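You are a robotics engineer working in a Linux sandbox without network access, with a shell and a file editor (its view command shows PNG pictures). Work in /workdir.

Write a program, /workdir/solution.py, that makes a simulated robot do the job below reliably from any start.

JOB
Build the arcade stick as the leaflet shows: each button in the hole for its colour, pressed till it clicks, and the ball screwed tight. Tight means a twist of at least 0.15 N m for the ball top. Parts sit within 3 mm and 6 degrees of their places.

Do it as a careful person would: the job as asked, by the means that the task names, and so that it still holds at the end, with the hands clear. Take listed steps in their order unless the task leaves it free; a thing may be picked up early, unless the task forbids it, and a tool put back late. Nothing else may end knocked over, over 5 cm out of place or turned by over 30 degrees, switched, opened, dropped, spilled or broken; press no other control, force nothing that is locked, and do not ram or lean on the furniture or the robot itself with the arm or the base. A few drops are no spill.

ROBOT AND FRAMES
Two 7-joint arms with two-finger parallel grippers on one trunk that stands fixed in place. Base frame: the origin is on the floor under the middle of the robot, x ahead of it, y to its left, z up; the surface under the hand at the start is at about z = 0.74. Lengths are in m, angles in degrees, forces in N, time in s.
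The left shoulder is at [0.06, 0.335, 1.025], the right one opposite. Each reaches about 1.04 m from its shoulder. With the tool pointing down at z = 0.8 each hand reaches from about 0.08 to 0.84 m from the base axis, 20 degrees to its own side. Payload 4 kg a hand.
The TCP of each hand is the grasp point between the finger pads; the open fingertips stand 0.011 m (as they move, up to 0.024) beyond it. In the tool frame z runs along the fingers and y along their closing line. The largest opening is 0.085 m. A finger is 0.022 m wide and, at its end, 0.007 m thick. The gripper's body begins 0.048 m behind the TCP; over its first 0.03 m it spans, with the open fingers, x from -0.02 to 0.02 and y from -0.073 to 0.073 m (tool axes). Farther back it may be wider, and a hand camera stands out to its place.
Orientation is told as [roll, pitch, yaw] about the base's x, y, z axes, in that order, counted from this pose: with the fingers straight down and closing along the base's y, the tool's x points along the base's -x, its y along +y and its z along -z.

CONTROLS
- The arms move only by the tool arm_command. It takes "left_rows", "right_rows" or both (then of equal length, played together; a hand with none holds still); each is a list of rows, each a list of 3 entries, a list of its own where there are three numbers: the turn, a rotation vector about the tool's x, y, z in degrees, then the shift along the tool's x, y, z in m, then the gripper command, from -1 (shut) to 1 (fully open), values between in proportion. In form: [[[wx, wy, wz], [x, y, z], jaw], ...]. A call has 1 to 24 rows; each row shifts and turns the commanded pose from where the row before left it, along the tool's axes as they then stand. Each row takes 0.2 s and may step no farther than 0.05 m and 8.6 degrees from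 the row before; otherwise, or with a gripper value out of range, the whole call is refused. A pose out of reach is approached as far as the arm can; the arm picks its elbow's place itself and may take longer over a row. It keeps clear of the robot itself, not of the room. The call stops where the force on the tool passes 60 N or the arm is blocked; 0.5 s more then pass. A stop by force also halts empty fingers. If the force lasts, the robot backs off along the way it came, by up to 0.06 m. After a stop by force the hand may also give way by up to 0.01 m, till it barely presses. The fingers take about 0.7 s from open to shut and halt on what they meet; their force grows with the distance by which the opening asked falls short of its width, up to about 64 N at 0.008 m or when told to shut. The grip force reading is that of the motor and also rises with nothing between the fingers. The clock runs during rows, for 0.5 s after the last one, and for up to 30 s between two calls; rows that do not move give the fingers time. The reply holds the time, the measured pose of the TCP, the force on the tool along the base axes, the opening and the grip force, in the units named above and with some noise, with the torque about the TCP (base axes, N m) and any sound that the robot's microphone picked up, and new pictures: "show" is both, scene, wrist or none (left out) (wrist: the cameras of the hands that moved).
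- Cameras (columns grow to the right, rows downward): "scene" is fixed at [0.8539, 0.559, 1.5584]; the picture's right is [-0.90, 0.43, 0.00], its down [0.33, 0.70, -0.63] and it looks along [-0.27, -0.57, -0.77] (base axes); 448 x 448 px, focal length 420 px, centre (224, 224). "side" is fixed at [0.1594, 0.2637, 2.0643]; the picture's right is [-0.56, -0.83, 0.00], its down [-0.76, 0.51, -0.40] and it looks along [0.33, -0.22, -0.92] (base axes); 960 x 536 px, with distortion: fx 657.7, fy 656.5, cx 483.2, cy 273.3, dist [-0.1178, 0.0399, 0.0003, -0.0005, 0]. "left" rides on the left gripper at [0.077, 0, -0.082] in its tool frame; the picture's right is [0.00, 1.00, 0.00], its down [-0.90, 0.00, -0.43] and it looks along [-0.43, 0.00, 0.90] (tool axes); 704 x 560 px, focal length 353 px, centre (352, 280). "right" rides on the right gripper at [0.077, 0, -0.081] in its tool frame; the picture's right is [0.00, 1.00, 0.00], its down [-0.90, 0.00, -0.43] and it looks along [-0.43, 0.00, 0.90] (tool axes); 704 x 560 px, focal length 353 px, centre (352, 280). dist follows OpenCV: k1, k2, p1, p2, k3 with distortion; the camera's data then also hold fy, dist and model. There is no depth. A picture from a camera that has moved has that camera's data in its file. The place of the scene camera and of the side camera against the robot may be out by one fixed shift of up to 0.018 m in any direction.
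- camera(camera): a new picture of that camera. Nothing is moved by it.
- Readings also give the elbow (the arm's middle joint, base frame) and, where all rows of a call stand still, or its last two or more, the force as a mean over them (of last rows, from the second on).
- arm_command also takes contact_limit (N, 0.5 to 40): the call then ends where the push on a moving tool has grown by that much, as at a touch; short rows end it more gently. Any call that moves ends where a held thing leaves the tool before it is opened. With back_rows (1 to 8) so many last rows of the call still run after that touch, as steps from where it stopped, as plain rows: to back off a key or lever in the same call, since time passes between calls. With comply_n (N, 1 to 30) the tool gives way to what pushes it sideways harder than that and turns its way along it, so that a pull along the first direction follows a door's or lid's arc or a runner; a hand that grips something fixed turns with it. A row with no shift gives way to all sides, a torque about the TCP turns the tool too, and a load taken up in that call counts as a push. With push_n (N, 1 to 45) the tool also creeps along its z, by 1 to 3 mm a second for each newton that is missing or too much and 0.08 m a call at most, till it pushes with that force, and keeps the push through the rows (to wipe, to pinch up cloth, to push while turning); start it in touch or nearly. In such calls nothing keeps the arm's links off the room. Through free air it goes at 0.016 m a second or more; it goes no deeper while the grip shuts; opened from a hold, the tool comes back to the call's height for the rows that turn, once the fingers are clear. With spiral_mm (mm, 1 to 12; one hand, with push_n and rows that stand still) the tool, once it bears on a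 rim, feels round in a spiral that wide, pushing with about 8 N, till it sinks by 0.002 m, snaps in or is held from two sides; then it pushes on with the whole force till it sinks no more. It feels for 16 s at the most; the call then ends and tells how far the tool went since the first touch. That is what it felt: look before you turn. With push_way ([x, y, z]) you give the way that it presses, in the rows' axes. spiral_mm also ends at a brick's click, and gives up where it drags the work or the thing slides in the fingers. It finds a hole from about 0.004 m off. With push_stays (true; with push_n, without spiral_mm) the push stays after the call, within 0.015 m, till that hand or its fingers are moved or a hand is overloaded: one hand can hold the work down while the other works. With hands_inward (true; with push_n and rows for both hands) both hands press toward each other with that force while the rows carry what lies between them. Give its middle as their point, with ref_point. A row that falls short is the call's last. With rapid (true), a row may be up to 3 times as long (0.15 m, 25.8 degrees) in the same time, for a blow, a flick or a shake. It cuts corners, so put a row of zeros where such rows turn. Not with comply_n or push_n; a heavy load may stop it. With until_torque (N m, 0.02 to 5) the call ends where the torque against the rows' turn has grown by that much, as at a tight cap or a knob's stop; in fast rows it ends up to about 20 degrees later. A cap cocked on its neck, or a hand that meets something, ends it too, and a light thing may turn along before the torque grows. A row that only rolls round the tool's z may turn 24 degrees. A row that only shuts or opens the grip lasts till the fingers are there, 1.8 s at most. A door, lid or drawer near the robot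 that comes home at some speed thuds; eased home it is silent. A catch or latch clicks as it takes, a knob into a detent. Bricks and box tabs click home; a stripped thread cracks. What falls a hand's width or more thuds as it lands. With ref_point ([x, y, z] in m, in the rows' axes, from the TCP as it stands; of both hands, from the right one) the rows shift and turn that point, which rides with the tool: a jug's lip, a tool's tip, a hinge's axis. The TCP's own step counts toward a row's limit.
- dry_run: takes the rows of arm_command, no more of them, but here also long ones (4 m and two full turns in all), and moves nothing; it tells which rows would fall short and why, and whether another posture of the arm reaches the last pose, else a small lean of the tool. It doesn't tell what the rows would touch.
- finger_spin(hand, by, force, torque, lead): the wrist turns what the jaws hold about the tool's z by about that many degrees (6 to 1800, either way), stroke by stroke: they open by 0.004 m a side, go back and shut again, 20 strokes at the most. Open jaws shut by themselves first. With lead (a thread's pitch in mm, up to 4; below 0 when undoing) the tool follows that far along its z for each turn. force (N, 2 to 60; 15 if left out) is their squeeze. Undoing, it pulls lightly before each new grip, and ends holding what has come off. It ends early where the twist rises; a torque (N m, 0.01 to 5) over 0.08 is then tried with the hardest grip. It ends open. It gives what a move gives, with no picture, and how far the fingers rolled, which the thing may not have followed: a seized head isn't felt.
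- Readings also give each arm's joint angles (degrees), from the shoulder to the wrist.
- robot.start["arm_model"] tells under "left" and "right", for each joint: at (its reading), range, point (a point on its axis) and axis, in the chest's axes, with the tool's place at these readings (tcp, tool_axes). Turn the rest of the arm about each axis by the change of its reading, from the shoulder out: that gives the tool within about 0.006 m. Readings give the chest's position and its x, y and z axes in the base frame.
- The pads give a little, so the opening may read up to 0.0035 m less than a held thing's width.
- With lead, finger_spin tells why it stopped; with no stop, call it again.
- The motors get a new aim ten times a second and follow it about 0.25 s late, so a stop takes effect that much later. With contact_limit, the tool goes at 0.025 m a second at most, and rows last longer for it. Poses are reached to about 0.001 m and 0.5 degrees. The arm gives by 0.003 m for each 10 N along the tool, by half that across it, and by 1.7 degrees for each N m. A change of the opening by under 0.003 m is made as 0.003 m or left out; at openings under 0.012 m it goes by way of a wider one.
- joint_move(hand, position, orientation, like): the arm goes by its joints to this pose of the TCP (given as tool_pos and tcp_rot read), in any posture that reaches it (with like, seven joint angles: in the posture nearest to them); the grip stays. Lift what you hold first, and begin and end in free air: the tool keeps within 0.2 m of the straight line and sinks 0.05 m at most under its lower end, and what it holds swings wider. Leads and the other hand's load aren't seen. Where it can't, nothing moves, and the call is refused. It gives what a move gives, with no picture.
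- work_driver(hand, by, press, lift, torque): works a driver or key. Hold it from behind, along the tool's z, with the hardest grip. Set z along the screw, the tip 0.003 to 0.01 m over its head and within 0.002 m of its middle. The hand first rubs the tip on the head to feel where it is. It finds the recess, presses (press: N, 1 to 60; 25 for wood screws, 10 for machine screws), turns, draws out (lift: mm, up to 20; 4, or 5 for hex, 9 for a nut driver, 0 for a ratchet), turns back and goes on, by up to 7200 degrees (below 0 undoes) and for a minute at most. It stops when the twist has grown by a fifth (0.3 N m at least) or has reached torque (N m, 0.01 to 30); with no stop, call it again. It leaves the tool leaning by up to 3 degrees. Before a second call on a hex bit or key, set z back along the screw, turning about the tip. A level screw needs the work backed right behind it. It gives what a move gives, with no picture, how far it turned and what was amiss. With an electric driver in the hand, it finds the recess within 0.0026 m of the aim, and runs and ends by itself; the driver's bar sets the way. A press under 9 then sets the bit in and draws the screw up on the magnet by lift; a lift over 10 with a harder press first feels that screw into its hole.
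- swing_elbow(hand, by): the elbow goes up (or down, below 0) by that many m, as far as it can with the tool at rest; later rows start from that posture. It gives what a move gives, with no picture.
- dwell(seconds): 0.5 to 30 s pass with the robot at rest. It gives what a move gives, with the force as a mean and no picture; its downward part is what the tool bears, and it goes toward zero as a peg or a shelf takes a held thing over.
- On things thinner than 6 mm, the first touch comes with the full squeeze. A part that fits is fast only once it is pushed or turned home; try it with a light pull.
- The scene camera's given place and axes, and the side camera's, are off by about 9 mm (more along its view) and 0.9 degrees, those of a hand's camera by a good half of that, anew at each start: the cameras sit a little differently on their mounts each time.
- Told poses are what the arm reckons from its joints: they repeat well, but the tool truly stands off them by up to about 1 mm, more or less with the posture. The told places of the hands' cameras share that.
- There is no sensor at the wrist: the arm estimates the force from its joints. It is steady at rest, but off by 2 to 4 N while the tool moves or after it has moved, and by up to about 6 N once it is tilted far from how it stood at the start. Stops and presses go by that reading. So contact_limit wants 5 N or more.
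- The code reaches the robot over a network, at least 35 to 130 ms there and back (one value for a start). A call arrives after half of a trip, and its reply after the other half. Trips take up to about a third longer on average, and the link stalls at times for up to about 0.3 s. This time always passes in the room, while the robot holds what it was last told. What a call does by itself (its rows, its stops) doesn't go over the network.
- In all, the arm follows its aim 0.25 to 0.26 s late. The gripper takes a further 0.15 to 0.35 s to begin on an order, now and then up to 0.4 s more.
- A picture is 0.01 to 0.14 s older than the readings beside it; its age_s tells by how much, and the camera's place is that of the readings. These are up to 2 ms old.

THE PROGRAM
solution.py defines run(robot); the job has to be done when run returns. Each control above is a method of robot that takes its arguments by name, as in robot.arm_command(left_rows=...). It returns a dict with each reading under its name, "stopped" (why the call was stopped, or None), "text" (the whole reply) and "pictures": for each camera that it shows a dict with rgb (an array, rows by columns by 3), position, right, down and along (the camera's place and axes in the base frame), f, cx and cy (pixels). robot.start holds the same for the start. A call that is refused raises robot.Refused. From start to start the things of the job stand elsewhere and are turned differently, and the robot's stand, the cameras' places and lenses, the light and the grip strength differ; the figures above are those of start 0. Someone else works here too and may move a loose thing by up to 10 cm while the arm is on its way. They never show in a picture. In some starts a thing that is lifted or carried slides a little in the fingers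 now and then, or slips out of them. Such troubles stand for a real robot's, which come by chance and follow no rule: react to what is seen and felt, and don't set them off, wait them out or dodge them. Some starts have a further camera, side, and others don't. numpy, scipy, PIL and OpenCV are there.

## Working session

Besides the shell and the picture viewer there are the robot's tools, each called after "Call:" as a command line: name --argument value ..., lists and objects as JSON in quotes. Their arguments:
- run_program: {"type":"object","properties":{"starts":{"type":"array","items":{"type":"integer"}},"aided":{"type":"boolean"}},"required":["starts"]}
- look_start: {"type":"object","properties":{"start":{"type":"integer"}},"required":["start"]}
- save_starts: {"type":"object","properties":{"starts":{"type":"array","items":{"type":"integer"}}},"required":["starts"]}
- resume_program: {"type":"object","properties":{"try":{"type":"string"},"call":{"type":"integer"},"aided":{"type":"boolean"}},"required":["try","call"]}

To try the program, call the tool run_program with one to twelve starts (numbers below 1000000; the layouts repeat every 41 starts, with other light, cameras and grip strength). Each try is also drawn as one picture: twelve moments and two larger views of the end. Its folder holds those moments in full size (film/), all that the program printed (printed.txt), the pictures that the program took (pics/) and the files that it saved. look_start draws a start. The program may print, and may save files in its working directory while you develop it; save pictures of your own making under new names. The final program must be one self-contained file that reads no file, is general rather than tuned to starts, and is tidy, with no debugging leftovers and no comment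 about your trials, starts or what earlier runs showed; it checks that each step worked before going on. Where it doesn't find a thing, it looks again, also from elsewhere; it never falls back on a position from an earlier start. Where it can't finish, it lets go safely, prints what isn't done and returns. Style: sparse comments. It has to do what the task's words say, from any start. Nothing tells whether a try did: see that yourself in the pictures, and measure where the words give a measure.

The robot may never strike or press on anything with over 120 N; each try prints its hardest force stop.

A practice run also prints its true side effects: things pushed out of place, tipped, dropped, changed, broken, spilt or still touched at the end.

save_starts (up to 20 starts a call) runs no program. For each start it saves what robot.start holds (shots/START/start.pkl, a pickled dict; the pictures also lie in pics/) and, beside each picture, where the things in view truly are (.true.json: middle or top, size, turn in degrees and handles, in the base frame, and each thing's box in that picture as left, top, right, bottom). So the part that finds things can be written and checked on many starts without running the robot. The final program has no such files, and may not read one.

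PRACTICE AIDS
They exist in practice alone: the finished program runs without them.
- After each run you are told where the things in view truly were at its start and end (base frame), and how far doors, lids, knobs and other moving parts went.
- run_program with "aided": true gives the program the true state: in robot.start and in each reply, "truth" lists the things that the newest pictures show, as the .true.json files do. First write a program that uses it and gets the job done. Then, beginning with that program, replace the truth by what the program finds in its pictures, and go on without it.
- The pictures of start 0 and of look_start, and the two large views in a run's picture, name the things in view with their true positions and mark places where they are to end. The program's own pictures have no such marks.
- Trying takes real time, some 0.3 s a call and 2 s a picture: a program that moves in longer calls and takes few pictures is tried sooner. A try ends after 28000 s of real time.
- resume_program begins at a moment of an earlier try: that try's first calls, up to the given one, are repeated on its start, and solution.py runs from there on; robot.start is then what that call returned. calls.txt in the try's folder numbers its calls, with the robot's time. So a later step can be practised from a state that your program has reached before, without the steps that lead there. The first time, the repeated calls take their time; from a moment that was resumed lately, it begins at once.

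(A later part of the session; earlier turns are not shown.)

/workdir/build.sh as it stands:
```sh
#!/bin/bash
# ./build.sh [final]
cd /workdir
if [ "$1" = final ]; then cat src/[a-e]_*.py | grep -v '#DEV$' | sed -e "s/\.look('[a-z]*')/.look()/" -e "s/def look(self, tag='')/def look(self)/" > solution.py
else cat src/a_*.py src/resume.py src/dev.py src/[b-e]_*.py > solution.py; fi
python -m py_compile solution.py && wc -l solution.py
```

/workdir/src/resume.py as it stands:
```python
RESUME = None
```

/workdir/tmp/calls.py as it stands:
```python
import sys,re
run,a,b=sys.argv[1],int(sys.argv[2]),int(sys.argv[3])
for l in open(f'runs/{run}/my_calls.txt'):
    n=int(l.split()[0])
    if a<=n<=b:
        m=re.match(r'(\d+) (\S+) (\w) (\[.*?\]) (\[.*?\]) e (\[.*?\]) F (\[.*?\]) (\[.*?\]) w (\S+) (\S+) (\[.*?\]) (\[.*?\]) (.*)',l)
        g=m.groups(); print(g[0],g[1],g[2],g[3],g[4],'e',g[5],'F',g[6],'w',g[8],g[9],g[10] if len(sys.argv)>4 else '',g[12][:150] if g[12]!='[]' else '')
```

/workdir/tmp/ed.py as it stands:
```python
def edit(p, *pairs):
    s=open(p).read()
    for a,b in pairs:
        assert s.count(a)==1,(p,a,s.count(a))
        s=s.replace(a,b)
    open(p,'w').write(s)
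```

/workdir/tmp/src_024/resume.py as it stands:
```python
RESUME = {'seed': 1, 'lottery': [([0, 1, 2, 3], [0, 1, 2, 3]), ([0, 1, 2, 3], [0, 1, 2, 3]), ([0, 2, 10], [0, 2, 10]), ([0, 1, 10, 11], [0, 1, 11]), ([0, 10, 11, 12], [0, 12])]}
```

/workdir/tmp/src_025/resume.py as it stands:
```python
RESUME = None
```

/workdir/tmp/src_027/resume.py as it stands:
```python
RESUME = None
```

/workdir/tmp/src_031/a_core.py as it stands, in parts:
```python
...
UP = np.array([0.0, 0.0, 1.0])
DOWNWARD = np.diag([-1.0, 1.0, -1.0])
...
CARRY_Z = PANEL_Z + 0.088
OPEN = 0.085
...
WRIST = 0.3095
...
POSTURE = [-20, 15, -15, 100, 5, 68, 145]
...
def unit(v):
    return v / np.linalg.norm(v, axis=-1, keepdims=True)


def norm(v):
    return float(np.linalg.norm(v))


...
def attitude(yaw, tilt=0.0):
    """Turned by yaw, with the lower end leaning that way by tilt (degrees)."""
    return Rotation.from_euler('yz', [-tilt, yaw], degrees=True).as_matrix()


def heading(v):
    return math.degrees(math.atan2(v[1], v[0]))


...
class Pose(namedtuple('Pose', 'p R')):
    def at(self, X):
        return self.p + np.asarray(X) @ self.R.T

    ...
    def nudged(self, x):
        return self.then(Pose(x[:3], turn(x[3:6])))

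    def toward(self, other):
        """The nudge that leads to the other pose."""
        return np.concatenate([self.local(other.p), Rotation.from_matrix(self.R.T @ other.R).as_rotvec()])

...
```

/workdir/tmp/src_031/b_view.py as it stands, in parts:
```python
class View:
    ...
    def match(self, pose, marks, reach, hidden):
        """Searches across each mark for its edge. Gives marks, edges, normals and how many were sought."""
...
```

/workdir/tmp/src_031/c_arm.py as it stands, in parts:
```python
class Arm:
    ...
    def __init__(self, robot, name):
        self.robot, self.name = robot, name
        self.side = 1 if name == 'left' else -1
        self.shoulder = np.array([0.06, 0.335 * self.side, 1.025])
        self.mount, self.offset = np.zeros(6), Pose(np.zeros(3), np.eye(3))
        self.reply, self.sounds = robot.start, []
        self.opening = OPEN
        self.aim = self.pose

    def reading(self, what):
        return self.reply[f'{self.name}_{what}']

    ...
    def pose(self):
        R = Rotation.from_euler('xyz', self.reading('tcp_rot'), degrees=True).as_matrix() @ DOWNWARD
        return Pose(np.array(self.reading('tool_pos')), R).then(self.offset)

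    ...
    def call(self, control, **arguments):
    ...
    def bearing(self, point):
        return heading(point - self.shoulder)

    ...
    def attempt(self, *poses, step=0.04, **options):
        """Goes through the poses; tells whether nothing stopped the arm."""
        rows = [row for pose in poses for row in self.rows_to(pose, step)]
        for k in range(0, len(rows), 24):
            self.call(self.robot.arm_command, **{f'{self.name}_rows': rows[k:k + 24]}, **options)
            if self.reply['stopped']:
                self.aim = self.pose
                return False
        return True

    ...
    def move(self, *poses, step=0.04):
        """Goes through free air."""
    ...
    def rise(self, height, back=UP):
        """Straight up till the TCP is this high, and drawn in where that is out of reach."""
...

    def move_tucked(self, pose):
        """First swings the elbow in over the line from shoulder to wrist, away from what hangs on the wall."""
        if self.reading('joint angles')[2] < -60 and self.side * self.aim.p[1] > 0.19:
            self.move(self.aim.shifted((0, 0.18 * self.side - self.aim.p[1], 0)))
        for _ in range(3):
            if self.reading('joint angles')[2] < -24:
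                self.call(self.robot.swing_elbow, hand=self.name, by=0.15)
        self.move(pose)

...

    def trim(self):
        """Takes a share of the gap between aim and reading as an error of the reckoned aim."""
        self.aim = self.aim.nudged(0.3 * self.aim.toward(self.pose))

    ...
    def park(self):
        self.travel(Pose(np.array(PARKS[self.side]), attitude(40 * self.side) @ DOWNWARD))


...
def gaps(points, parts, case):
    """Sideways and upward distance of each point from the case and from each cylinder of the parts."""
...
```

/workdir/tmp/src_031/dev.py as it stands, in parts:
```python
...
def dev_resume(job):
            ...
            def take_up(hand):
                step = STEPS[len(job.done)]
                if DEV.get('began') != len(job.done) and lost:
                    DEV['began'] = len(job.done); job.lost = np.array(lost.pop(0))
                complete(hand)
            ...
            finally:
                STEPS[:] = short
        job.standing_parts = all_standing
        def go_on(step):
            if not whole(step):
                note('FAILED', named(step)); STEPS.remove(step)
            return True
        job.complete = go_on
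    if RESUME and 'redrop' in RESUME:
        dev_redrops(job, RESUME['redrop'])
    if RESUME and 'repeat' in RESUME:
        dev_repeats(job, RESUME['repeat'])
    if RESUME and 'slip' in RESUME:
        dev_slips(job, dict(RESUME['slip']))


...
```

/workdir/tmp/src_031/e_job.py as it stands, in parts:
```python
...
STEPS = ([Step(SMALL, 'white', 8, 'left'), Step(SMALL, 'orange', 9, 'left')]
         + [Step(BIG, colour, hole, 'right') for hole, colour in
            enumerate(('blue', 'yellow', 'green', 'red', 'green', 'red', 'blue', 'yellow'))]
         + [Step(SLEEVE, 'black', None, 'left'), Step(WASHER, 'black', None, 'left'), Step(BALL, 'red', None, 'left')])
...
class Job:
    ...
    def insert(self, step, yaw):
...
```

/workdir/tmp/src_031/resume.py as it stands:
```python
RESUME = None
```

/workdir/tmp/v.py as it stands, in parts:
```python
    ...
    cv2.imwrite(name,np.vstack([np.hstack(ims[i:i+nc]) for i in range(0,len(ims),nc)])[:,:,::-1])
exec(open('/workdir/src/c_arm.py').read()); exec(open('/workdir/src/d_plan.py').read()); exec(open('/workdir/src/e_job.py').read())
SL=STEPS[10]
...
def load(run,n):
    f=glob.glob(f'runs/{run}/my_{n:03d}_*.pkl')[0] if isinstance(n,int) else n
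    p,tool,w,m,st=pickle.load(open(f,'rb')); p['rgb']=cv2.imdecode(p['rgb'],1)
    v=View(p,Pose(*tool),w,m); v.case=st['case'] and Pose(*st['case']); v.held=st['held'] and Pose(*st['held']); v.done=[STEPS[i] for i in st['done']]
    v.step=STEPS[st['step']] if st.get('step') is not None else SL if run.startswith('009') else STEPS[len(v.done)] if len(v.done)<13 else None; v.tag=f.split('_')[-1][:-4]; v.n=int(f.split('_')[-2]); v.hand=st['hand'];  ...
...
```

View /workdir/tmp/a.png

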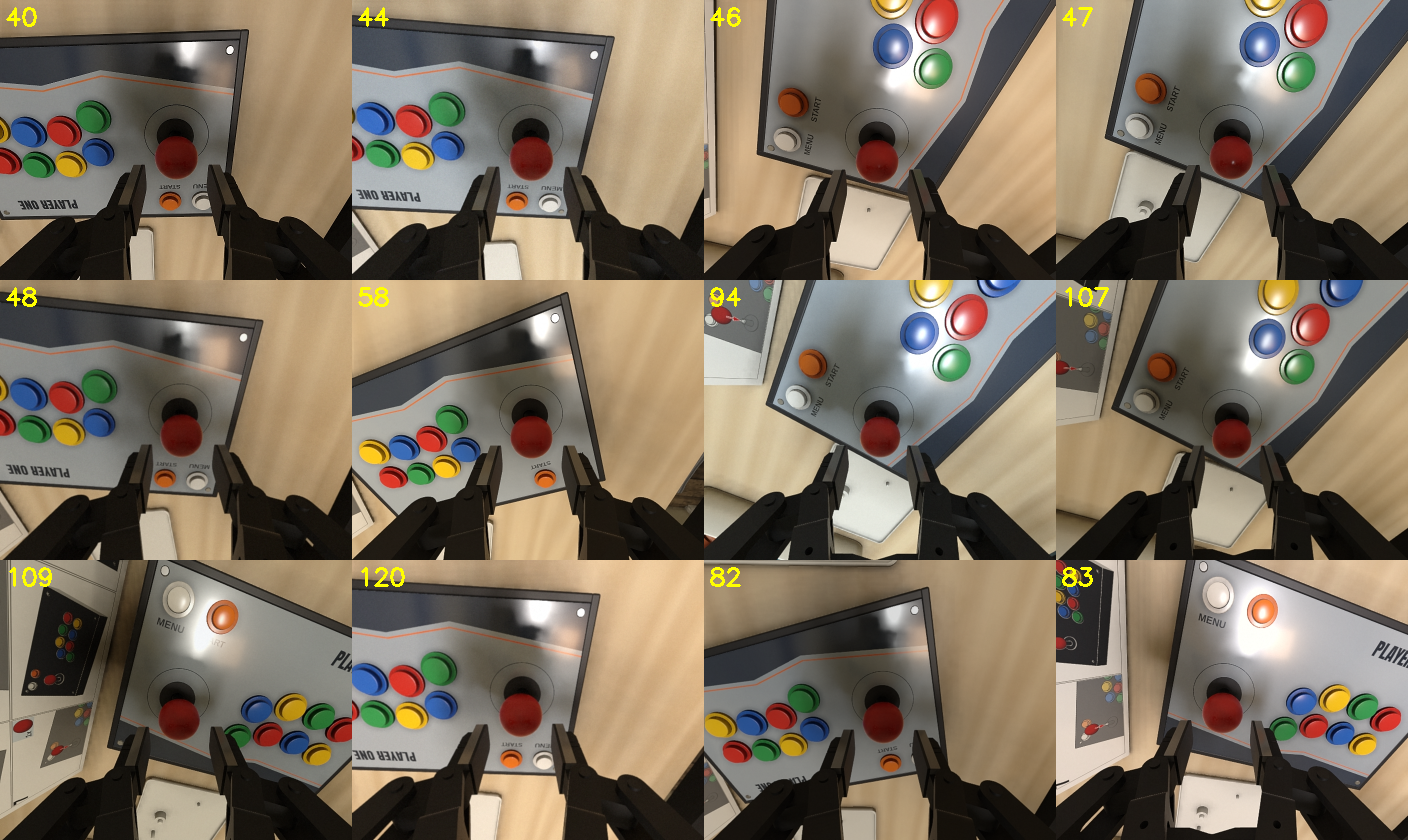

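```bash
cd /workdir && sed -n '1,4p;104,121p' runs/031_start44/calls.txt | tr '\n' ';' | sed 's/arm_command/a/g; s/ s / /g'; echo; for s in 44 48 40; do grep -c swing runs/031_start$s/calls.txt; grep -c joint_move runs/031_start$s/calls.txt; done; grep -l joint_move runs/031*/calls.txt;  echo "RESUME = {'seed':2,'redrop':0,'only':[0,1,2]}" > src/resume.py; ./build.sh
```

```text
1 1.2 a;2 2.2 a;3 3.4 a;4 4.3 a;104 118.0 camera;105 119.4 a;106 121.5 a;107 122.5 a;108 123.5 a;109 124.5 a;110 126.3 a;111 127.2 a;112 129.4 a;113 131.1 a;114 133.4 joint_move;115 136.8 a;116 137.6 a;117 146.6 joint_move;118 148.9 a;119 149.9 a;120 150.0 camera;121 151.1 swing_elbow;
7
2
10
1
5
0
runs/031_start44/calls.txt
runs/031_start48/calls.txt
1570 solution.py
```

Call:
run_program --starts '[44]'

```text
start 44: the program ran to its end; ended at 240 s after 197 calls; force stops 0; side effects: none; picture: runs/032_start44/film.png
truly, at the start (base frame, m): arcade stick middle [0.562, -0.035, 0.785], turned -8.0 degrees; shaft sleeve middle [0.645, 0.355, 0.757], turned 90.0 degrees; dust washer middle [0.645, 0.295, 0.757], turned 90.0 degrees; arcade button middle [0.612, -0.36, 0.758], turned 89.0 degrees; arcade button middle [0.549, -0.229, 0.758], turned 89.0 degrees; arcade button middle [0.64, -0.221, 0.758], turned -134.0 degrees; arcade button middle [0.548, -0.294, 0.758], turned 89.0 degrees; arcade button middle [0.547, -0.359, 0.758], turned 89.0 degrees; arcade button middle [0.613, -0.295, 0.758], turned 89.0 degrees; arcade button middle [0.669, -0.358, 0.758], turned -10.0 degrees; arcade button middle [0.678, -0.296, 0.758], turned 89.0 degrees; small arcade button middle [0.565, 0.358, 0.758], turned 90.0 degrees; small arcade button middle [0.567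, 0.251, 0.758], turned 37.0 degrees; ball top middle [0.679, 0.225, 0.761], turned -74.0 degrees; bottom letter boxes door middle [0.547, -0.606, 1.07], turned to 0.0 degrees (shut 0.0, open 105.0); network plug middle [0.566, -0.438, 0.746], turned 90.0 degrees
truly, at the end (base frame, m): arcade stick middle [0.562, -0.035, 0.785], turned -8.0 degrees; shaft sleeve middle [0.645, 0.355, 0.757], turned 90.0 degrees; dust washer middle [0.645, 0.295, 0.757], turned 90.0 degrees; arcade button middle [0.559, -0.03, 0.791], turned 124.0 degrees; arcade button middle [0.549, -0.229, 0.758], turned 89.0 degrees; arcade button middle [0.64, -0.221, 0.758], turned -134.0 degrees; arcade button middle [0.548, -0.294, 0.758], turned 89.0 degrees; arcade button middle [0.547, -0.359, 0.758], turned 89.0 degrees; arcade button middle [0.613, -0.295, 0.758], turned 89.0 degrees; arcade button middle [0.669, -0.358, 0.758], turned -10.0 degrees; arcade button middle [0.678, -0.296, 0.758], turned 89.0 degrees; small arcade button middle [0.456, 0.055, 0.791], turned 51.0 degrees; small arcade button middle [0.495, 0.05, 0.791], turned 13.0 degrees; ball top middle [0.679, 0.225, 0.761], turned -74.0 degrees; bottom letter boxes door middle [0.547, -0.606, 1.07], turned to 0.0 degrees (shut 0.0, open 105.0); network plug middle [0.566, -0.438, 0.746], turned 90.0 degrees
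truly, parts that move: bottom letter boxes door turns from 0 (shut) to 105 (open) degrees: 0 at the start, 0 to 0 on the way, 0 at the end
The blue button in hole 1: the right arm fell short.
```

```bash
cd /workdir && cp tmp/solution_031.py solution.py; grep -n "TROUBLE\|STEP" runs/032_start44/my_log.txt; grep " r \[" runs/032_start44/my_calls.txt | head -14 | cut -d' ' -f1 | while read n; do python tmp/calls.py 032_start44 $n $n x | cut -c1-290; done
```

```text
13:STEP white small button in hole 9 t 40.90 call 38 look 11
39:STEP orange small button in hole 10 t 84.40 call 75 look 18
65:TROUBLE the right arm fell short
76:STEP blue button in hole 1 t 187.50 call 155 look 34
1 1.2 r [0.4243, -0.3474, 1.0342] [0.2, 0.1, -24.1] e [-0.71  0.52  0.21] F [0.5, 0.6, -1.7] w 0.0852 0.1 [115.7, -32.3, 88.2, 100.6, 32.5, 81.9, 123.1] 
2 2.2 r [0.4198, -0.3596, 0.9998] [-0.1, 0.2, -40.1] e [-0.16  0.39 -0.19] F [0.9, 0.0, -1.0] w 0.0852 0.0 [115.0, -30.1, 94.8, 105.6, 31.2, 74.3, 111.1] 
117 135.5 r [0.4231, -0.3542, 1.0215] [1.9, -2.2, -38.7] e [ 3.14  5.79 21.51] F [0.6, 0.0, -1.6] w 0.0852 0.1 [111.0, -26.2, 92.0, 105.0, 28.3, 73.1, 115.0] ['the right upper arm leant on something, up to 85 N', 'hardest press of base, trunk or arm so far: 78 N', 'stops so far: 1', 'stopp
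118 138.7 r [0.529, -0.057, 0.9996] [0.4, -0.7, 4.5] e [-24.76 -70.57   4.95] F [-0.5, -0.1, -1.4] w 0.0852 0.0 [175.3, -58.4, 90.5, 70.6, 60.2, 99.0, 116.3] ['right hand out of reach, approached as far as the arm can: row 9 (row 9: joint 1 at its end (1 is at the shoulder); short by 0.036
119 139.5 r [0.5295, -0.0573, 0.9999] [0.4, -0.7, 4.4] e [-24.27 -70.79   5.26] F [-0.4, -0.4, -1.3] w 0.0852 0.0 [175.3, -58.4, 90.5, 70.5, 60.2, 99.1, 116.3] ['right hand out of reach, approached as far as the arm can: row 1 (row 1: joint 1 at its end (1 is at the shoulder); short by 0.0
120 149.5 r [0.4802, -0.3, 0.9999] [0.1, -0.2, -25.1] e [ -49.3 -242.7    0. ] F [0.4, 0.8, -0.3] w 0.0852 0.0 [-10.2, 19.0, -19.3, 93.5, 6.7, 68.4, 144.4] ['hardest press of base, trunk or arm so far: 78 N', 'stops so far: 1']
121 151.9 r [0.5528, 0.0146, 0.9939] [-0.1, 0.1, 15.1] e [-0.95  1.05 -0.75] F [-0.8, -0.5, -1.1] w 0.0852 0.1 [23.8, 46.1, -28.5, 51.0, 20.2, 86.9, 149.4] ['hardest press of base, trunk or arm so far: 78 N', 'stops so far: 1']
122 152.9 r [0.5524, 0.0135, 0.9945] [0.0, 0.1, 15.1] e [-1.35 -0.05 -0.15] F [-0.5, 0.9, -1.3] w 0.0852 0.0 [23.7, 46.0, -28.6, 51.1, 20.1, 86.9, 149.5] ['hardest press of base, trunk or arm so far: 78 N', 'stops so far: 1']
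124 154.1 r [0.5528, 0.0135, 0.9944] [0.0, 0.1, 15.1] e [-0.54 -0.04 -0.2 ] F [-0.2, 0.2, -1.7] w 0.0852 0.1 [26.2, 45.0, -21.6, 51.2, 15.1, 86.1, 152.1] ['right hand out of reach, approached as far as the arm can: row 1', 'hardest press of base, trunk or arm so far: 78 N', 'stops so far: 
125 156.1 r [0.5052, -0.027, 0.9348] [-0.2, 0.0, -41.6] e [-0.72  0.26  0.18] F [-0.4, 1.1, 0.1] w 0.0852 0.0 [28.3, 36.9, -10.3, 75.8, 6.7, 68.1, 99.3] ['hardest press of base, trunk or arm so far: 78 N', 'stops so far: 1']
126 157.1 r [0.5052, -0.0272, 0.9345] [-0.3, 0.0, -41.4] e [-0.72  0.06 -0.12] F [-0.4, 1.0, -0.1] w 0.0852 0.1 [28.3, 37.0, -10.4, 75.7, 6.7, 68.2, 99.4] ['hardest press of base, trunk or arm so far: 78 N', 'stops so far: 1']
128 159.4 r [0.5653, -0.0239, 0.9444] [-0.4, -0.1, -104.1] e [-0.63  0.33 -0.24] F [-1.2, 0.3, -0.2] w 0.0852 0.0 [33.5, 43.1, 5.5, 61.2, -4.1, 76.2, 47.5] ['hardest press of base, trunk or arm so far: 78 N', 'stops so far: 1']
129 160.4 r [0.5653, -0.0239, 0.9444] [-0.4, -0.1, -104.0] e [-0.63  0.33 -0.24] F [-1.0, 0.7, -0.8] w 0.0852 0.0 [33.5, 43.1, 5.5, 61.2, -4.1, 76.2, 47.5] ['hardest press of base, trunk or arm so far: 78 N', 'stops so far: 1']
131 163.7 r [0.5531, -0.0845, 0.9244] [0.3, 0.0, 1.5] e [-0.37 -0.3  -0.2 ] F [-0.5, 1.7, -0.2] w 0.0852 0.0 [15.4, 40.0, -20.0, 74.0, 13.5, 68.2, 145.4] ['hardest press of base, trunk or arm so far: 78 N', 'stops so far: 1']
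```

Call:
save_starts --starts '[1000,1001,1002,1003,1004,1005,1006,1007,1008,1009,1010,1011,1012,1013,1014,1015,1016,1017,1018,1019]'

```text
shots/1000: start.pkl, pics/000_scene.true.json, pics/000_right.true.json, pics/000_left.true.json, pics/000_side.true.json
shots/1001: start.pkl, pics/000_scene.true.json, pics/000_right.true.json, pics/000_left.true.json, pics/000_side.true.json
shots/1002: start.pkl, pics/000_scene.true.json, pics/000_right.true.json, pics/000_left.true.json, pics/000_side.true.json
shots/1003: start.pkl, pics/000_scene.true.json, pics/000_right.true.json, pics/000_left.true.json, pics/000_side.true.json
shots/1004: start.pkl, pics/000_scene.true.json, pics/000_right.true.json, pics/000_left.true.json, pics/000_side.true.json
shots/1005: start.pkl, pics/000_scene.true.json, pics/000_right.true.json, pics/000_left.true.json, pics/000_side.true.json
shots/1006: start.pkl, pics/000_scene.true.json, pics/000_right.true.json, pics/000_left.true.json, pics/000_side.true.json
shots/1007: start.pkl, pics/000_scene.true.json, pics/000_right.true.json, pics/000_left.true.json, pics/000_side.true.json
shots/1008: start.pkl, pics/000_scene.true.json, pics/000_right.true.json, pics/000_left.true.json, pics/000_side.true.json
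shots/1009: start.pkl, pics/000_scene.true.json, pics/000_right.true.json, pics/000_left.true.json, pics/000_side.true.json
shots/1010: start.pkl, pics/000_scene.true.json, pics/000_right.true.json, pics/000_left.true.json, pics/000_side.true.json
shots/1011: start.pkl, pics/000_scene.true.json, pics/000_right.true.json, pics/000_left.true.json, pics/000_side.true.json
shots/1012: start.pkl, pics/000_scene.true.json, pics/000_right.true.json, pics/000_left.true.json, pics/000_side.true.json
shots/1013: start.pkl, pics/000_scene.true.json, pics/000_right.true.json, pics/000_left.true.json, pics/000_side.true.json
shots/1014: start.pkl, pics/000_scene.true.json, pics/000_right.true.json, pics/000_left.true.json, pics/000_side.true.json
shots/1015: start.pkl, pics/000_scene.true.json, pics/000_right.true.json, pics/000_left.true.json, pics/000_side.true.json
shots/1016: start.pkl, pics/000_scene.true.json, pics/000_right.true.json, pics/000_left.true.json, pics/000_side.true.json
shots/1017: start.pkl, pics/000_scene.true.json, pics/000_right.true.json, pics/000_left.true.json, pics/000_side.true.json
shots/1018: start.pkl, pics/000_scene.true.json, pics/000_right.true.json, pics/000_left.true.json, pics/000_side.true.json
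shots/1019: start.pkl, pics/000_scene.true.json, pics/000_right.true.json, pics/000_left.true.json, pics/000_side.true.json
```

Call:
save_starts --starts '[1020,1021,1022,1023,1024,1025,1026,1027,1028,1029,1030,1031,1032,1033,1034,1035,1036,1037,1038,1039]'

```text
shots/1020: start.pkl, pics/000_scene.true.json, pics/000_right.true.json, pics/000_left.true.json, pics/000_side.true.json
shots/1021: start.pkl, pics/000_scene.true.json, pics/000_right.true.json, pics/000_left.true.json, pics/000_side.true.json
shots/1022: start.pkl, pics/000_scene.true.json, pics/000_right.true.json, pics/000_left.true.json, pics/000_side.true.json
shots/1023: start.pkl, pics/000_scene.true.json, pics/000_right.true.json, pics/000_left.true.json, pics/000_side.true.json
shots/1024: start.pkl, pics/000_scene.true.json, pics/000_right.true.json, pics/000_left.true.json, pics/000_side.true.json
shots/1025: start.pkl, pics/000_scene.true.json, pics/000_right.true.json, pics/000_left.true.json, pics/000_side.true.json
shots/1026: start.pkl, pics/000_scene.true.json, pics/000_right.true.json, pics/000_left.true.json, pics/000_side.true.json
shots/1027: start.pkl, pics/000_scene.true.json, pics/000_right.true.json, pics/000_left.true.json, pics/000_side.true.json
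shots/1028: start.pkl, pics/000_scene.true.json, pics/000_right.true.json, pics/000_left.true.json, pics/000_side.true.json
shots/1029: start.pkl, pics/000_scene.true.json, pics/000_right.true.json, pics/000_left.true.json, pics/000_side.true.json
shots/1030: start.pkl, pics/000_scene.true.json, pics/000_right.true.json, pics/000_left.true.json, pics/000_side.true.json
shots/1031: start.pkl, pics/000_scene.true.json, pics/000_right.true.json, pics/000_left.true.json, pics/000_side.true.json
shots/1032: start.pkl, pics/000_scene.true.json, pics/000_right.true.json, pics/000_left.true.json, pics/000_side.true.json
shots/1033: start.pkl, pics/000_scene.true.json, pics/000_right.true.json, pics/000_left.true.json, pics/000_side.true.json
shots/1034: start.pkl, pics/000_scene.true.json, pics/000_right.true.json, pics/000_left.true.json, pics/000_side.true.json
shots/1035: start.pkl, pics/000_scene.true.json, pics/000_right.true.json, pics/000_left.true.json, pics/000_side.true.json
shots/1036: start.pkl, pics/000_scene.true.json, pics/000_right.true.json, pics/000_left.true.json, pics/000_side.true.json
shots/1037: start.pkl, pics/000_scene.true.json, pics/000_right.true.json, pics/000_left.true.json, pics/000_side.true.json
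shots/1038: start.pkl, pics/000_scene.true.json, pics/000_right.true.json, pics/000_left.true.json, pics/000_side.true.json
shots/1039: start.pkl, pics/000_scene.true.json, pics/000_right.true.json, pics/000_left.true.json, pics/000_side.true.json
```

```bash
cd /workdir; python - <<'E'
import pickle,glob,numpy as np
J={'left':[],'right':[]}
for f in sorted(glob.glob('shots/*/start.pkl'),key=lambda f:int(f.split('/')[1])):
    s=int(f.split('/')[1]); d=pickle.load(open(f,'rb'))
    for h in J:
        j=d[h+'_joint angles']; J[h].append(j)
        if j[1]<5 or abs(j[2])>88 or j[3]<0 or abs(j[4])>60 or j[5]<0 or j[6]<90: print(s,s%41,h,j,d[h+'_elbow'],d[h+'_tool_pos'])
for h in J: print(h,np.min(J[h],0),np.max(J[h],0))
print([ (j['range']) for j in d['arm_model']['right']['joints']] if 'joints' in d['arm_model']['right'] else d['arm_model']['right'])
E
```

```text
3 3 right [-47.9, 38.3, -89.3, 92.7, 38.3, 87.4, 136.7] [0.2231, -0.527, 1.3591] [0.4482, -0.3079, 1.039]
7 7 right [-48.3, 37.3, -89.3, 91.8, 37.4, 88.1, 137.8] [0.2179, -0.5251, 1.3631] [0.4474, -0.3092, 1.0477]
28 28 left [-31.3, 4.9, 9.9, 95.3, -0.8, 79.8, -138.7] [0.0888, 0.3541, 1.444] [0.3254, 0.5532, 1.0789]
32 32 right [-51.3, 34.7, -90.1, 89.8, 34.9, 90.3, 141.4] [0.1978, -0.5199, 1.374] [0.4396, -0.3201, 1.07]
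1001 17 left [140.2, -46.8, 84.2, 90.3, 46.8, 94.0, 125.6] [0.299, 0.5151, 1.317] [0.4786, 0.2581, 1.0345]
1005 21 right [-49.1, 37.3, -89.8, 91.9, 37.2, 88.4, 138.0] [0.2151, -0.5259, 1.3628] [0.445, -0.3114, 1.049]
1008 24 right [41.2, 28.4, 70.5, 86.5, -26.8, 84.0, -150.0] [0.2212, -0.2019, 1.392] [0.4949, -0.3528, 1.0472]
1016 32 right [39.8, 28.1, 69.8, 86.9, -26.5, 83.3, -149.2] [0.223, -0.2069, 1.3932] [0.4941, -0.3617, 1.0445]
1019 35 right [18.7, 31.1, 103.5, 98.2, -30.2, 89.7, -92.9] [0.2751, -0.2712, 1.3819] [0.2976, -0.5851, 1.0687]
1032 7 right [123.1, -41.7, 77.8, 95.3, 40.8, 94.1, 134.2] [0.2189, -0.5549, 1.3431] [0.4343, -0.3274, 1.0602]
left [ -33.3  -46.8  -82.4   67.1   -0.8   70.4 -138.7] [140.2  37.9  84.2  95.3  46.8  94.  163.9]
right [ -52.1  -41.7  -90.1   78.   -30.2   72.2 -150. ] [123.1  39.3 103.5  98.2  40.8  94.1 158.7]
{'at': [-31.86, 25.92, -63.07, 82.78, 23.05, 85.1, 149.26], 'range': [[-175.0, 175.0], [-126.0, 126.0], [-175.0, 175.0], [2.0, 145.0], [-175.0, 175.0], [-117.0, 117.0], [-175.0, 175.0]], 'point': [[0.06, -0.33, -0.1284], [0.0572, -0.3346, 0.0], [0.1319, -0.3885, 0.1892], [0.2072, -0.4319, 0.3809], [0.383, -0.3207, 0.366], [0.4736, -0.2667, 0.3572], [0.4739, -0.2664, 0.1898]], 'axis': [[0.0, 0.0, 1.0], [0.5279, 0.8493, 0.0], [-0.3713, 0.2307, -0.8994], [-0.442, 0.808, 0.3897], [-0.8568, -0.5089, 0.0833], [-0.5107, 0.8598, -0.0006], [-0.0022, -0.0006, 1.0]], 'slides': [False, False, False, False, False, False, False], 'tcp': [0.4742, -0.2663, 0.0477], 'tool_axes': [[-1.0, 0.0006, -0.0022], [0.0006, 1.0, 0.0006], [0.0022, 0.0006, -1.0]]}
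```

Call:
save_starts --starts '[1040,1041,1042,1043,1044,1045,1046,1047,1048,1049,1050,1051,1052,1053,1054,1055,1056,1057,1058,1059]'

```text
shots/1040: start.pkl, pics/000_scene.true.json, pics/000_right.true.json, pics/000_left.true.json, pics/000_side.true.json
shots/1041: start.pkl, pics/000_scene.true.json, pics/000_right.true.json, pics/000_left.true.json, pics/000_side.true.json
shots/1042: start.pkl, pics/000_scene.true.json, pics/000_right.true.json, pics/000_left.true.json, pics/000_side.true.json
shots/1043: start.pkl, pics/000_scene.true.json, pics/000_right.true.json, pics/000_left.true.json, pics/000_side.true.json
shots/1044: start.pkl, pics/000_scene.true.json, pics/000_right.true.json, pics/000_left.true.json, pics/000_side.true.json
shots/1045: start.pkl, pics/000_scene.true.json, pics/000_right.true.json, pics/000_left.true.json, pics/000_side.true.json
shots/1046: start.pkl, pics/000_scene.true.json, pics/000_right.true.json, pics/000_left.true.json, pics/000_side.true.json
shots/1047: start.pkl, pics/000_scene.true.json, pics/000_right.true.json, pics/000_left.true.json, pics/000_side.true.json
shots/1048: start.pkl, pics/000_scene.true.json, pics/000_right.true.json, pics/000_left.true.json, pics/000_side.true.json
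shots/1049: start.pkl, pics/000_scene.true.json, pics/000_right.true.json, pics/000_left.true.json, pics/000_side.true.json
shots/1050: start.pkl, pics/000_scene.true.json, pics/000_right.true.json, pics/000_left.true.json, pics/000_side.true.json
shots/1051: start.pkl, pics/000_scene.true.json, pics/000_right.true.json, pics/000_left.true.json, pics/000_side.true.json
shots/1052: start.pkl, pics/000_scene.true.json, pics/000_right.true.json, pics/000_left.true.json, pics/000_side.true.json
shots/1053: start.pkl, pics/000_scene.true.json, pics/000_right.true.json, pics/000_left.true.json, pics/000_side.true.json
shots/1054: start.pkl, pics/000_scene.true.json, pics/000_right.true.json, pics/000_left.true.json, pics/000_side.true.json
shots/1055: start.pkl, pics/000_scene.true.json, pics/000_right.true.json, pics/000_left.true.json, pics/000_side.true.json
shots/1056: start.pkl, pics/000_scene.true.json, pics/000_right.true.json, pics/000_left.true.json, pics/000_side.true.json
shots/1057: start.pkl, pics/000_scene.true.json, pics/000_right.true.json, pics/000_left.true.json, pics/000_side.true.json
shots/1058: start.pkl, pics/000_scene.true.json, pics/000_right.true.json, pics/000_left.true.json, pics/000_side.true.json
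shots/1059: start.pkl, pics/000_scene.true.json, pics/000_right.true.json, pics/000_left.true.json, pics/000_side.true.json
```

Call:
save_starts --starts '[1060,1061,1062,1063,1064,1065,1066,1067,1068,1069,1070,1071,1072,1073,1074,1075,1076,1077,1078,1079]'

```text
shots/1060: start.pkl, pics/000_scene.true.json, pics/000_right.true.json, pics/000_left.true.json, pics/000_side.true.json
shots/1061: start.pkl, pics/000_scene.true.json, pics/000_right.true.json, pics/000_left.true.json, pics/000_side.true.json
shots/1062: start.pkl, pics/000_scene.true.json, pics/000_right.true.json, pics/000_left.true.json, pics/000_side.true.json
shots/1063: start.pkl, pics/000_scene.true.json, pics/000_right.true.json, pics/000_left.true.json, pics/000_side.true.json
shots/1064: start.pkl, pics/000_scene.true.json, pics/000_right.true.json, pics/000_left.true.json, pics/000_side.true.json
shots/1065: start.pkl, pics/000_scene.true.json, pics/000_right.true.json, pics/000_left.true.json, pics/000_side.true.json
shots/1066: start.pkl, pics/000_scene.true.json, pics/000_right.true.json, pics/000_left.true.json, pics/000_side.true.json
shots/1067: start.pkl, pics/000_scene.true.json, pics/000_right.true.json, pics/000_left.true.json, pics/000_side.true.json
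shots/1068: start.pkl, pics/000_scene.true.json, pics/000_right.true.json, pics/000_left.true.json, pics/000_side.true.json
shots/1069: start.pkl, pics/000_scene.true.json, pics/000_right.true.json, pics/000_left.true.json, pics/000_side.true.json
shots/1070: start.pkl, pics/000_scene.true.json, pics/000_right.true.json, pics/000_left.true.json, pics/000_side.true.json
shots/1071: start.pkl, pics/000_scene.true.json, pics/000_right.true.json, pics/000_left.true.json, pics/000_side.true.json
shots/1072: start.pkl, pics/000_scene.true.json, pics/000_right.true.json, pics/000_left.true.json, pics/000_side.true.json
shots/1073: start.pkl, pics/000_scene.true.json, pics/000_right.true.json, pics/000_left.true.json, pics/000_side.true.json
shots/1074: start.pkl, pics/000_scene.true.json, pics/000_right.true.json, pics/000_left.true.json, pics/000_side.true.json
shots/1075: start.pkl, pics/000_scene.true.json, pics/000_right.true.json, pics/000_left.true.json, pics/000_side.true.json
shots/1076: start.pkl, pics/000_scene.true.json, pics/000_right.true.json, pics/000_left.true.json, pics/000_side.true.json
shots/1077: start.pkl, pics/000_scene.true.json, pics/000_right.true.json, pics/000_left.true.json, pics/000_side.true.json
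shots/1078: start.pkl, pics/000_scene.true.json, pics/000_right.true.json, pics/000_left.true.json, pics/000_side.true.json
shots/1079: start.pkl, pics/000_scene.true.json, pics/000_right.true.json, pics/000_left.true.json, pics/000_side.true.json
```

Call:
save_starts --starts '[1080,1081,1082,1083,1084,1085,1086,1087,1088,1089,1090,1091,1092,1093,1094,1095,1096,1097,1098,1099]'

```text
shots/1080: start.pkl, pics/000_scene.true.json, pics/000_right.true.json, pics/000_left.true.json, pics/000_side.true.json
shots/1081: start.pkl, pics/000_scene.true.json, pics/000_right.true.json, pics/000_left.true.json, pics/000_side.true.json
shots/1082: start.pkl, pics/000_scene.true.json, pics/000_right.true.json, pics/000_left.true.json, pics/000_side.true.json
shots/1083: start.pkl, pics/000_scene.true.json, pics/000_right.true.json, pics/000_left.true.json, pics/000_side.true.json
shots/1084: start.pkl, pics/000_scene.true.json, pics/000_right.true.json, pics/000_left.true.json, pics/000_side.true.json
shots/1085: start.pkl, pics/000_scene.true.json, pics/000_right.true.json, pics/000_left.true.json, pics/000_side.true.json
shots/1086: start.pkl, pics/000_scene.true.json, pics/000_right.true.json, pics/000_left.true.json, pics/000_side.true.json
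shots/1087: start.pkl, pics/000_scene.true.json, pics/000_right.true.json, pics/000_left.true.json, pics/000_side.true.json
shots/1088: start.pkl, pics/000_scene.true.json, pics/000_right.true.json, pics/000_left.true.json, pics/000_side.true.json
shots/1089: start.pkl, pics/000_scene.true.json, pics/000_right.true.json, pics/000_left.true.json, pics/000_side.true.json
shots/1090: start.pkl, pics/000_scene.true.json, pics/000_right.true.json, pics/000_left.true.json, pics/000_side.true.json
shots/1091: start.pkl, pics/000_scene.true.json, pics/000_right.true.json, pics/000_left.true.json, pics/000_side.true.json
shots/1092: start.pkl, pics/000_scene.true.json, pics/000_right.true.json, pics/000_left.true.json, pics/000_side.true.json
shots/1093: start.pkl, pics/000_scene.true.json, pics/000_right.true.json, pics/000_left.true.json, pics/000_side.true.json
shots/1094: start.pkl, pics/000_scene.true.json, pics/000_right.true.json, pics/000_left.true.json, pics/000_side.true.json
shots/1095: start.pkl, pics/000_scene.true.json, pics/000_right.true.json, pics/000_left.true.json, pics/000_side.true.json
shots/1096: start.pkl, pics/000_scene.true.json, pics/000_right.true.json, pics/000_left.true.json, pics/000_side.true.json
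shots/1097: start.pkl, pics/000_scene.true.json, pics/000_right.true.json, pics/000_left.true.json, pics/000_side.true.json
shots/1098: start.pkl, pics/000_scene.true.json, pics/000_right.true.json, pics/000_left.true.json, pics/000_side.true.json
shots/1099: start.pkl, pics/000_scene.true.json, pics/000_right.true.json, pics/000_left.true.json, pics/000_side.true.json
```

```bash
cd /workdir && cat > tmp/starts.py <<'E'
import pickle,glob,numpy as np,json,cv2
P={'left':[],'right':[]}; gaps=[]
for f in sorted(glob.glob('shots/*/start.pkl'),key=lambda f:int(f.split('/')[1])):
    s=int(f.split('/')[1]); d=pickle.load(open(f,'rb'))
    gaps.append((round(float(np.linalg.norm(np.subtract(d['left_tool_pos'],d['right_tool_pos'])[:2])),3),s,d['left_tool_pos'][1],d['right_tool_pos'][1]))
    for h in P:
        j=d[h+'_joint angles']; p=d[h+'_tool_pos']; P[h].append(p+d[h+'_tcp_rot']+[d[h+'_width']])
        if s>=1040 and (j[1]<5 or abs(j[2])>88 or j[2]>15 or j[3]<0 or abs(j[4])>60 or j[5]<0 or j[6]<90 or abs(p[1])>0.38 or p[0]<0.38): print(s,s%41,h,j,d[h+'_elbow'],p)
np.set_printoptions(precision=3,suppress=True)
for h in P: print(h,np.min(P[h],0),np.max(P[h],0))
print(sorted(gaps)[:6])
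E
python tmp/starts.py; du -sh shots runs; df -h . | tail -1
```

```text
1041 16 right [45.6, 28.1, 73.3, 91.3, -27.3, 80.9, -149.7] [0.2102, -0.1911, 1.3929] [0.4814, -0.3423, 1.0315]
1044 19 right [25.3, 21.9, 51.7, 93.6, -18.0, 73.3, -150.3] [0.209, -0.268, 1.413] [0.474, -0.4097, 1.0115]
1046 21 right [-46.4, 38.4, -88.2, 92.6, 38.6, 86.8, 136.2] [0.229, -0.524, 1.358] [0.4521, -0.3024, 1.0357]
1051 26 right [29.0, 29.5, 60.7, 80.4, -25.6, 84.5, -149.3] [0.2499, -0.234, 1.3878] [0.5225, -0.389, 1.0465]
1057 32 right [35.1, 29.7, 62.2, 87.3, -26.5, 78.8, -150.8] [0.24, -0.2137, 1.3882] [0.5125, -0.3588, 1.0154]
1069 3 right [20.5, 30.2, 55.3, 76.2, -24.6, 85.7, -147.2] [0.2658, -0.2619, 1.386] [0.5332, -0.4259, 1.0508]
1073 7 right [28.8, 25.8, 51.8, 89.5, -20.8, 74.8, -154.2] [0.2282, -0.2459, 1.4011] [0.5046, -0.3722, 1.0077]
1082 16 right [-50.3, 37.0, -90.7, 91.9, 37.1, 88.8, 138.6] [0.21, -0.529, 1.3639] [0.4422, -0.3161, 1.0528]
1085 19 left [35.9, 19.4, -10.8, 87.8, 3.7, 73.3, 132.9] [0.1751, 0.2529, 1.4218] [0.3745, 0.0287, 1.0218]
1094 28 right [-24.7, 4.4, 25.9, 78.7, -1.9, 97.3, -129.8] [0.089, -0.35, 1.4441] [0.2938, -0.5863, 1.1747]
1097 31 right [30.4, 26.1, 54.8, 88.2, -21.7, 76.9, -153.4] [0.2281, -0.2409, 1.4001] [0.5045, -0.3722, 1.0178]
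left [ 0.325  0.029  0.997 -0.2   -0.2   -0.2    0.085] [0.545 0.553 1.107 0.3   0.1   0.2   0.085]
right [ 0.294 -0.586  0.997 -0.2   -0.3   -0.2    0.085] [ 0.545 -0.143  1.175  0.3    0.2    0.2    0.085]
[(0.28, 1000, 0.0746, -0.2029), (0.295, 1009, 0.1425, -0.1527), (0.308, 1055, 0.0802, -0.2234), (0.312, 39, 0.1229, -0.1881), (0.312, 1086, 0.1192, -0.1914), (0.313, 21, 0.1017, -0.2086)]
884M	shots
12G	runs
/dev/vda        252G   14G   68G  17% /
```

```bash
cd /workdir && python - <<'E'
import sys,re,glob,numpy as np; sys.path.insert(0,'tmp')
from ed import edit
s=open('src/c_arm.py').read()
a=s.index('    def move_tucked'); b=s.index('    def trim')
s=s[:a]+'''    def draw_in(self):
        """Swings the whole arm about its shoulder, from where it starts to well off the wall."""
        inward = 20 if self.side * self.reading('elbow')[1] > 0.41 else 5
        R = attitude(-self.side * max(0, inward + self.side * self.bearing(self.aim.p)))
        self.drawn_in = True
        self.move(Pose(self.shoulder + R @ (self.aim.p - self.shoulder), R @ self.aim.R))

    def tuck_elbow(self):
        """Keeps the elbow over the line from shoulder to wrist, away from what hangs on the wall."""
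        outward = self.side * unit(np.cross(UP, self.pose.at((0, 0, -WRIST)) - self.shoulder))
        for _ in range(3):
            if (self.reading('elbow') - self.shoulder) @ outward > 0.045:
                self.call(self.robot.swing_elbow, hand=self.name, by=0.15)

    def unwind(self):
        """Goes by the joints to the usual posture, if a joint has wound the other way round."""
        joints = self.reading('joint angles')
        if joints[1] < 0 or abs(joints[2]) > 90 or abs(joints[4]) > 110 or joints[6] < -60:
            self.rise(CARRY_Z + 0.09)
            self.call(self.robot.joint_move, hand=self.name, position=[0.48, 0.3 * self.side, 1.0],
                      orientation=[0, 0, 25 * self.side], like=POSTURE)
            self.aim = self.pose

    def travel(self, pose):
        """Goes there over everything, by way of a stop for the elbow where the arm ends up folded."""
        if not self.drawn_in:
            self.draw_in()
        self.rise(min(CARRY_Z, pose.p[2]))
        self.tuck_elbow()
        self.unwind()
        start, end = ((self.side * heading(-each.R[:, 0]) + 90) % 360 for each in (self.aim, pose))
        if abs(end - start) > 150:
            self.move(Pose(np.array([0.5, 0.25 * self.side, 0.95]), attitude(90 * self.side) @ DOWNWARD))
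            self.tuck_elbow()
        if norm((pose.p - self.shoulder)[:2]) < 0.47:
            self.move(self.aim.nudged(0.6 * self.aim.toward(pose)))
            self.tuck_elbow()
        self.move(pose)

'''+s[b:]
open('src/c_arm.py','w').write(s)
edit('src/c_arm.py',("        self.opening = OPEN\n        self.aim = self.pose\n","        self.opening, self.drawn_in = OPEN, False\n        self.aim = self.pose\n"))
# offsets against j3 in logged states
from scipy.spatial.transform import Rotation
out=[]
for f in glob.glob('runs/030*/my_calls.txt')+glob.glob('runs/027*/my_calls.txt'):
    for l in open(f):
        m=re.match(r'(\d+) (\S+) (\w) (\[.*?\]) (\[.*?\]) e (\[.*?\]) F (\[.*?\]) (\[.*?\]) w (\S+) (\S+) (\[.*?\]) (\[.*?\]) ?(.*)',l); g=m.groups()
        side=1 if g[2]=='l' else -1; sh=np.array([0.06,0.335*side,1.025])
        R=Rotation.from_euler('xyz',eval(g[4]),degrees=True).as_matrix()@np.diag([-1,1,-1]); w=np.array(eval(g[3]))-0.3095*R[:,2]-sh
        o=np.cross([0,0,1],w); o=side*o/np.linalg.norm(o); j=eval(g[10])
        out.append((side,j[1],j[2],(np.array(eval(g[11]))-sh)@o))
out=np.array(out)
for side in (1,-1):
  for lo,hi in ((0,20),(20,40),(40,75)):
    print(side,lo,[ (j,round(float(np.median(x[:,3])),3)) for j in (-40,-30,-20,-10,0) if len(x:=out[(out[:,0]==side)&(out[:,1]>lo)&(out[:,1]<=hi)&(abs(out[:,2]-j)<3)])])
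E
cat >> src/dev.py <<'E'
def dev_startup(job):
    job.take_up('left'); job.take_up('right'); job.arm.park()
    STEPS[:] = []


E
python - <<'E'
import sys; sys.path.insert(0,'/workdir/tmp')
from ed import edit
edit('/workdir/src/dev.py',("    if RESUME and 'redrop' in RESUME:\n","    if RESUME and 'startup' in RESUME:\n        dev_startup(job)\n    if RESUME and 'redrop' in RESUME:\n"))
E
echo "RESUME = {'startup':1}" > src/resume.py; ./build.sh
```

```text
1 0 [(-30, 0.04), (-20, 0.03), (-10, 0.018), (0, 0.003)]
1 20 [(-30, 0.066), (-20, 0.053), (-10, 0.031), (0, 0.005)]
1 40 [(-40, 0.086), (-30, 0.063), (-20, 0.049), (-10, 0.027), (0, 0.007)]
-1 0 [(-40, 0.054), (-30, 0.042), (-20, 0.026), (-10, 0.016), (0, 0.001)]
-1 20 [(-40, 0.09), (-30, 0.064), (-20, 0.053), (-10, 0.032), (0, 0.005)]
-1 40 [(-40, 0.091), (-30, 0.061), (-20, 0.045), (-10, 0.025), (0, 0.005)]
1588 solution.py
```

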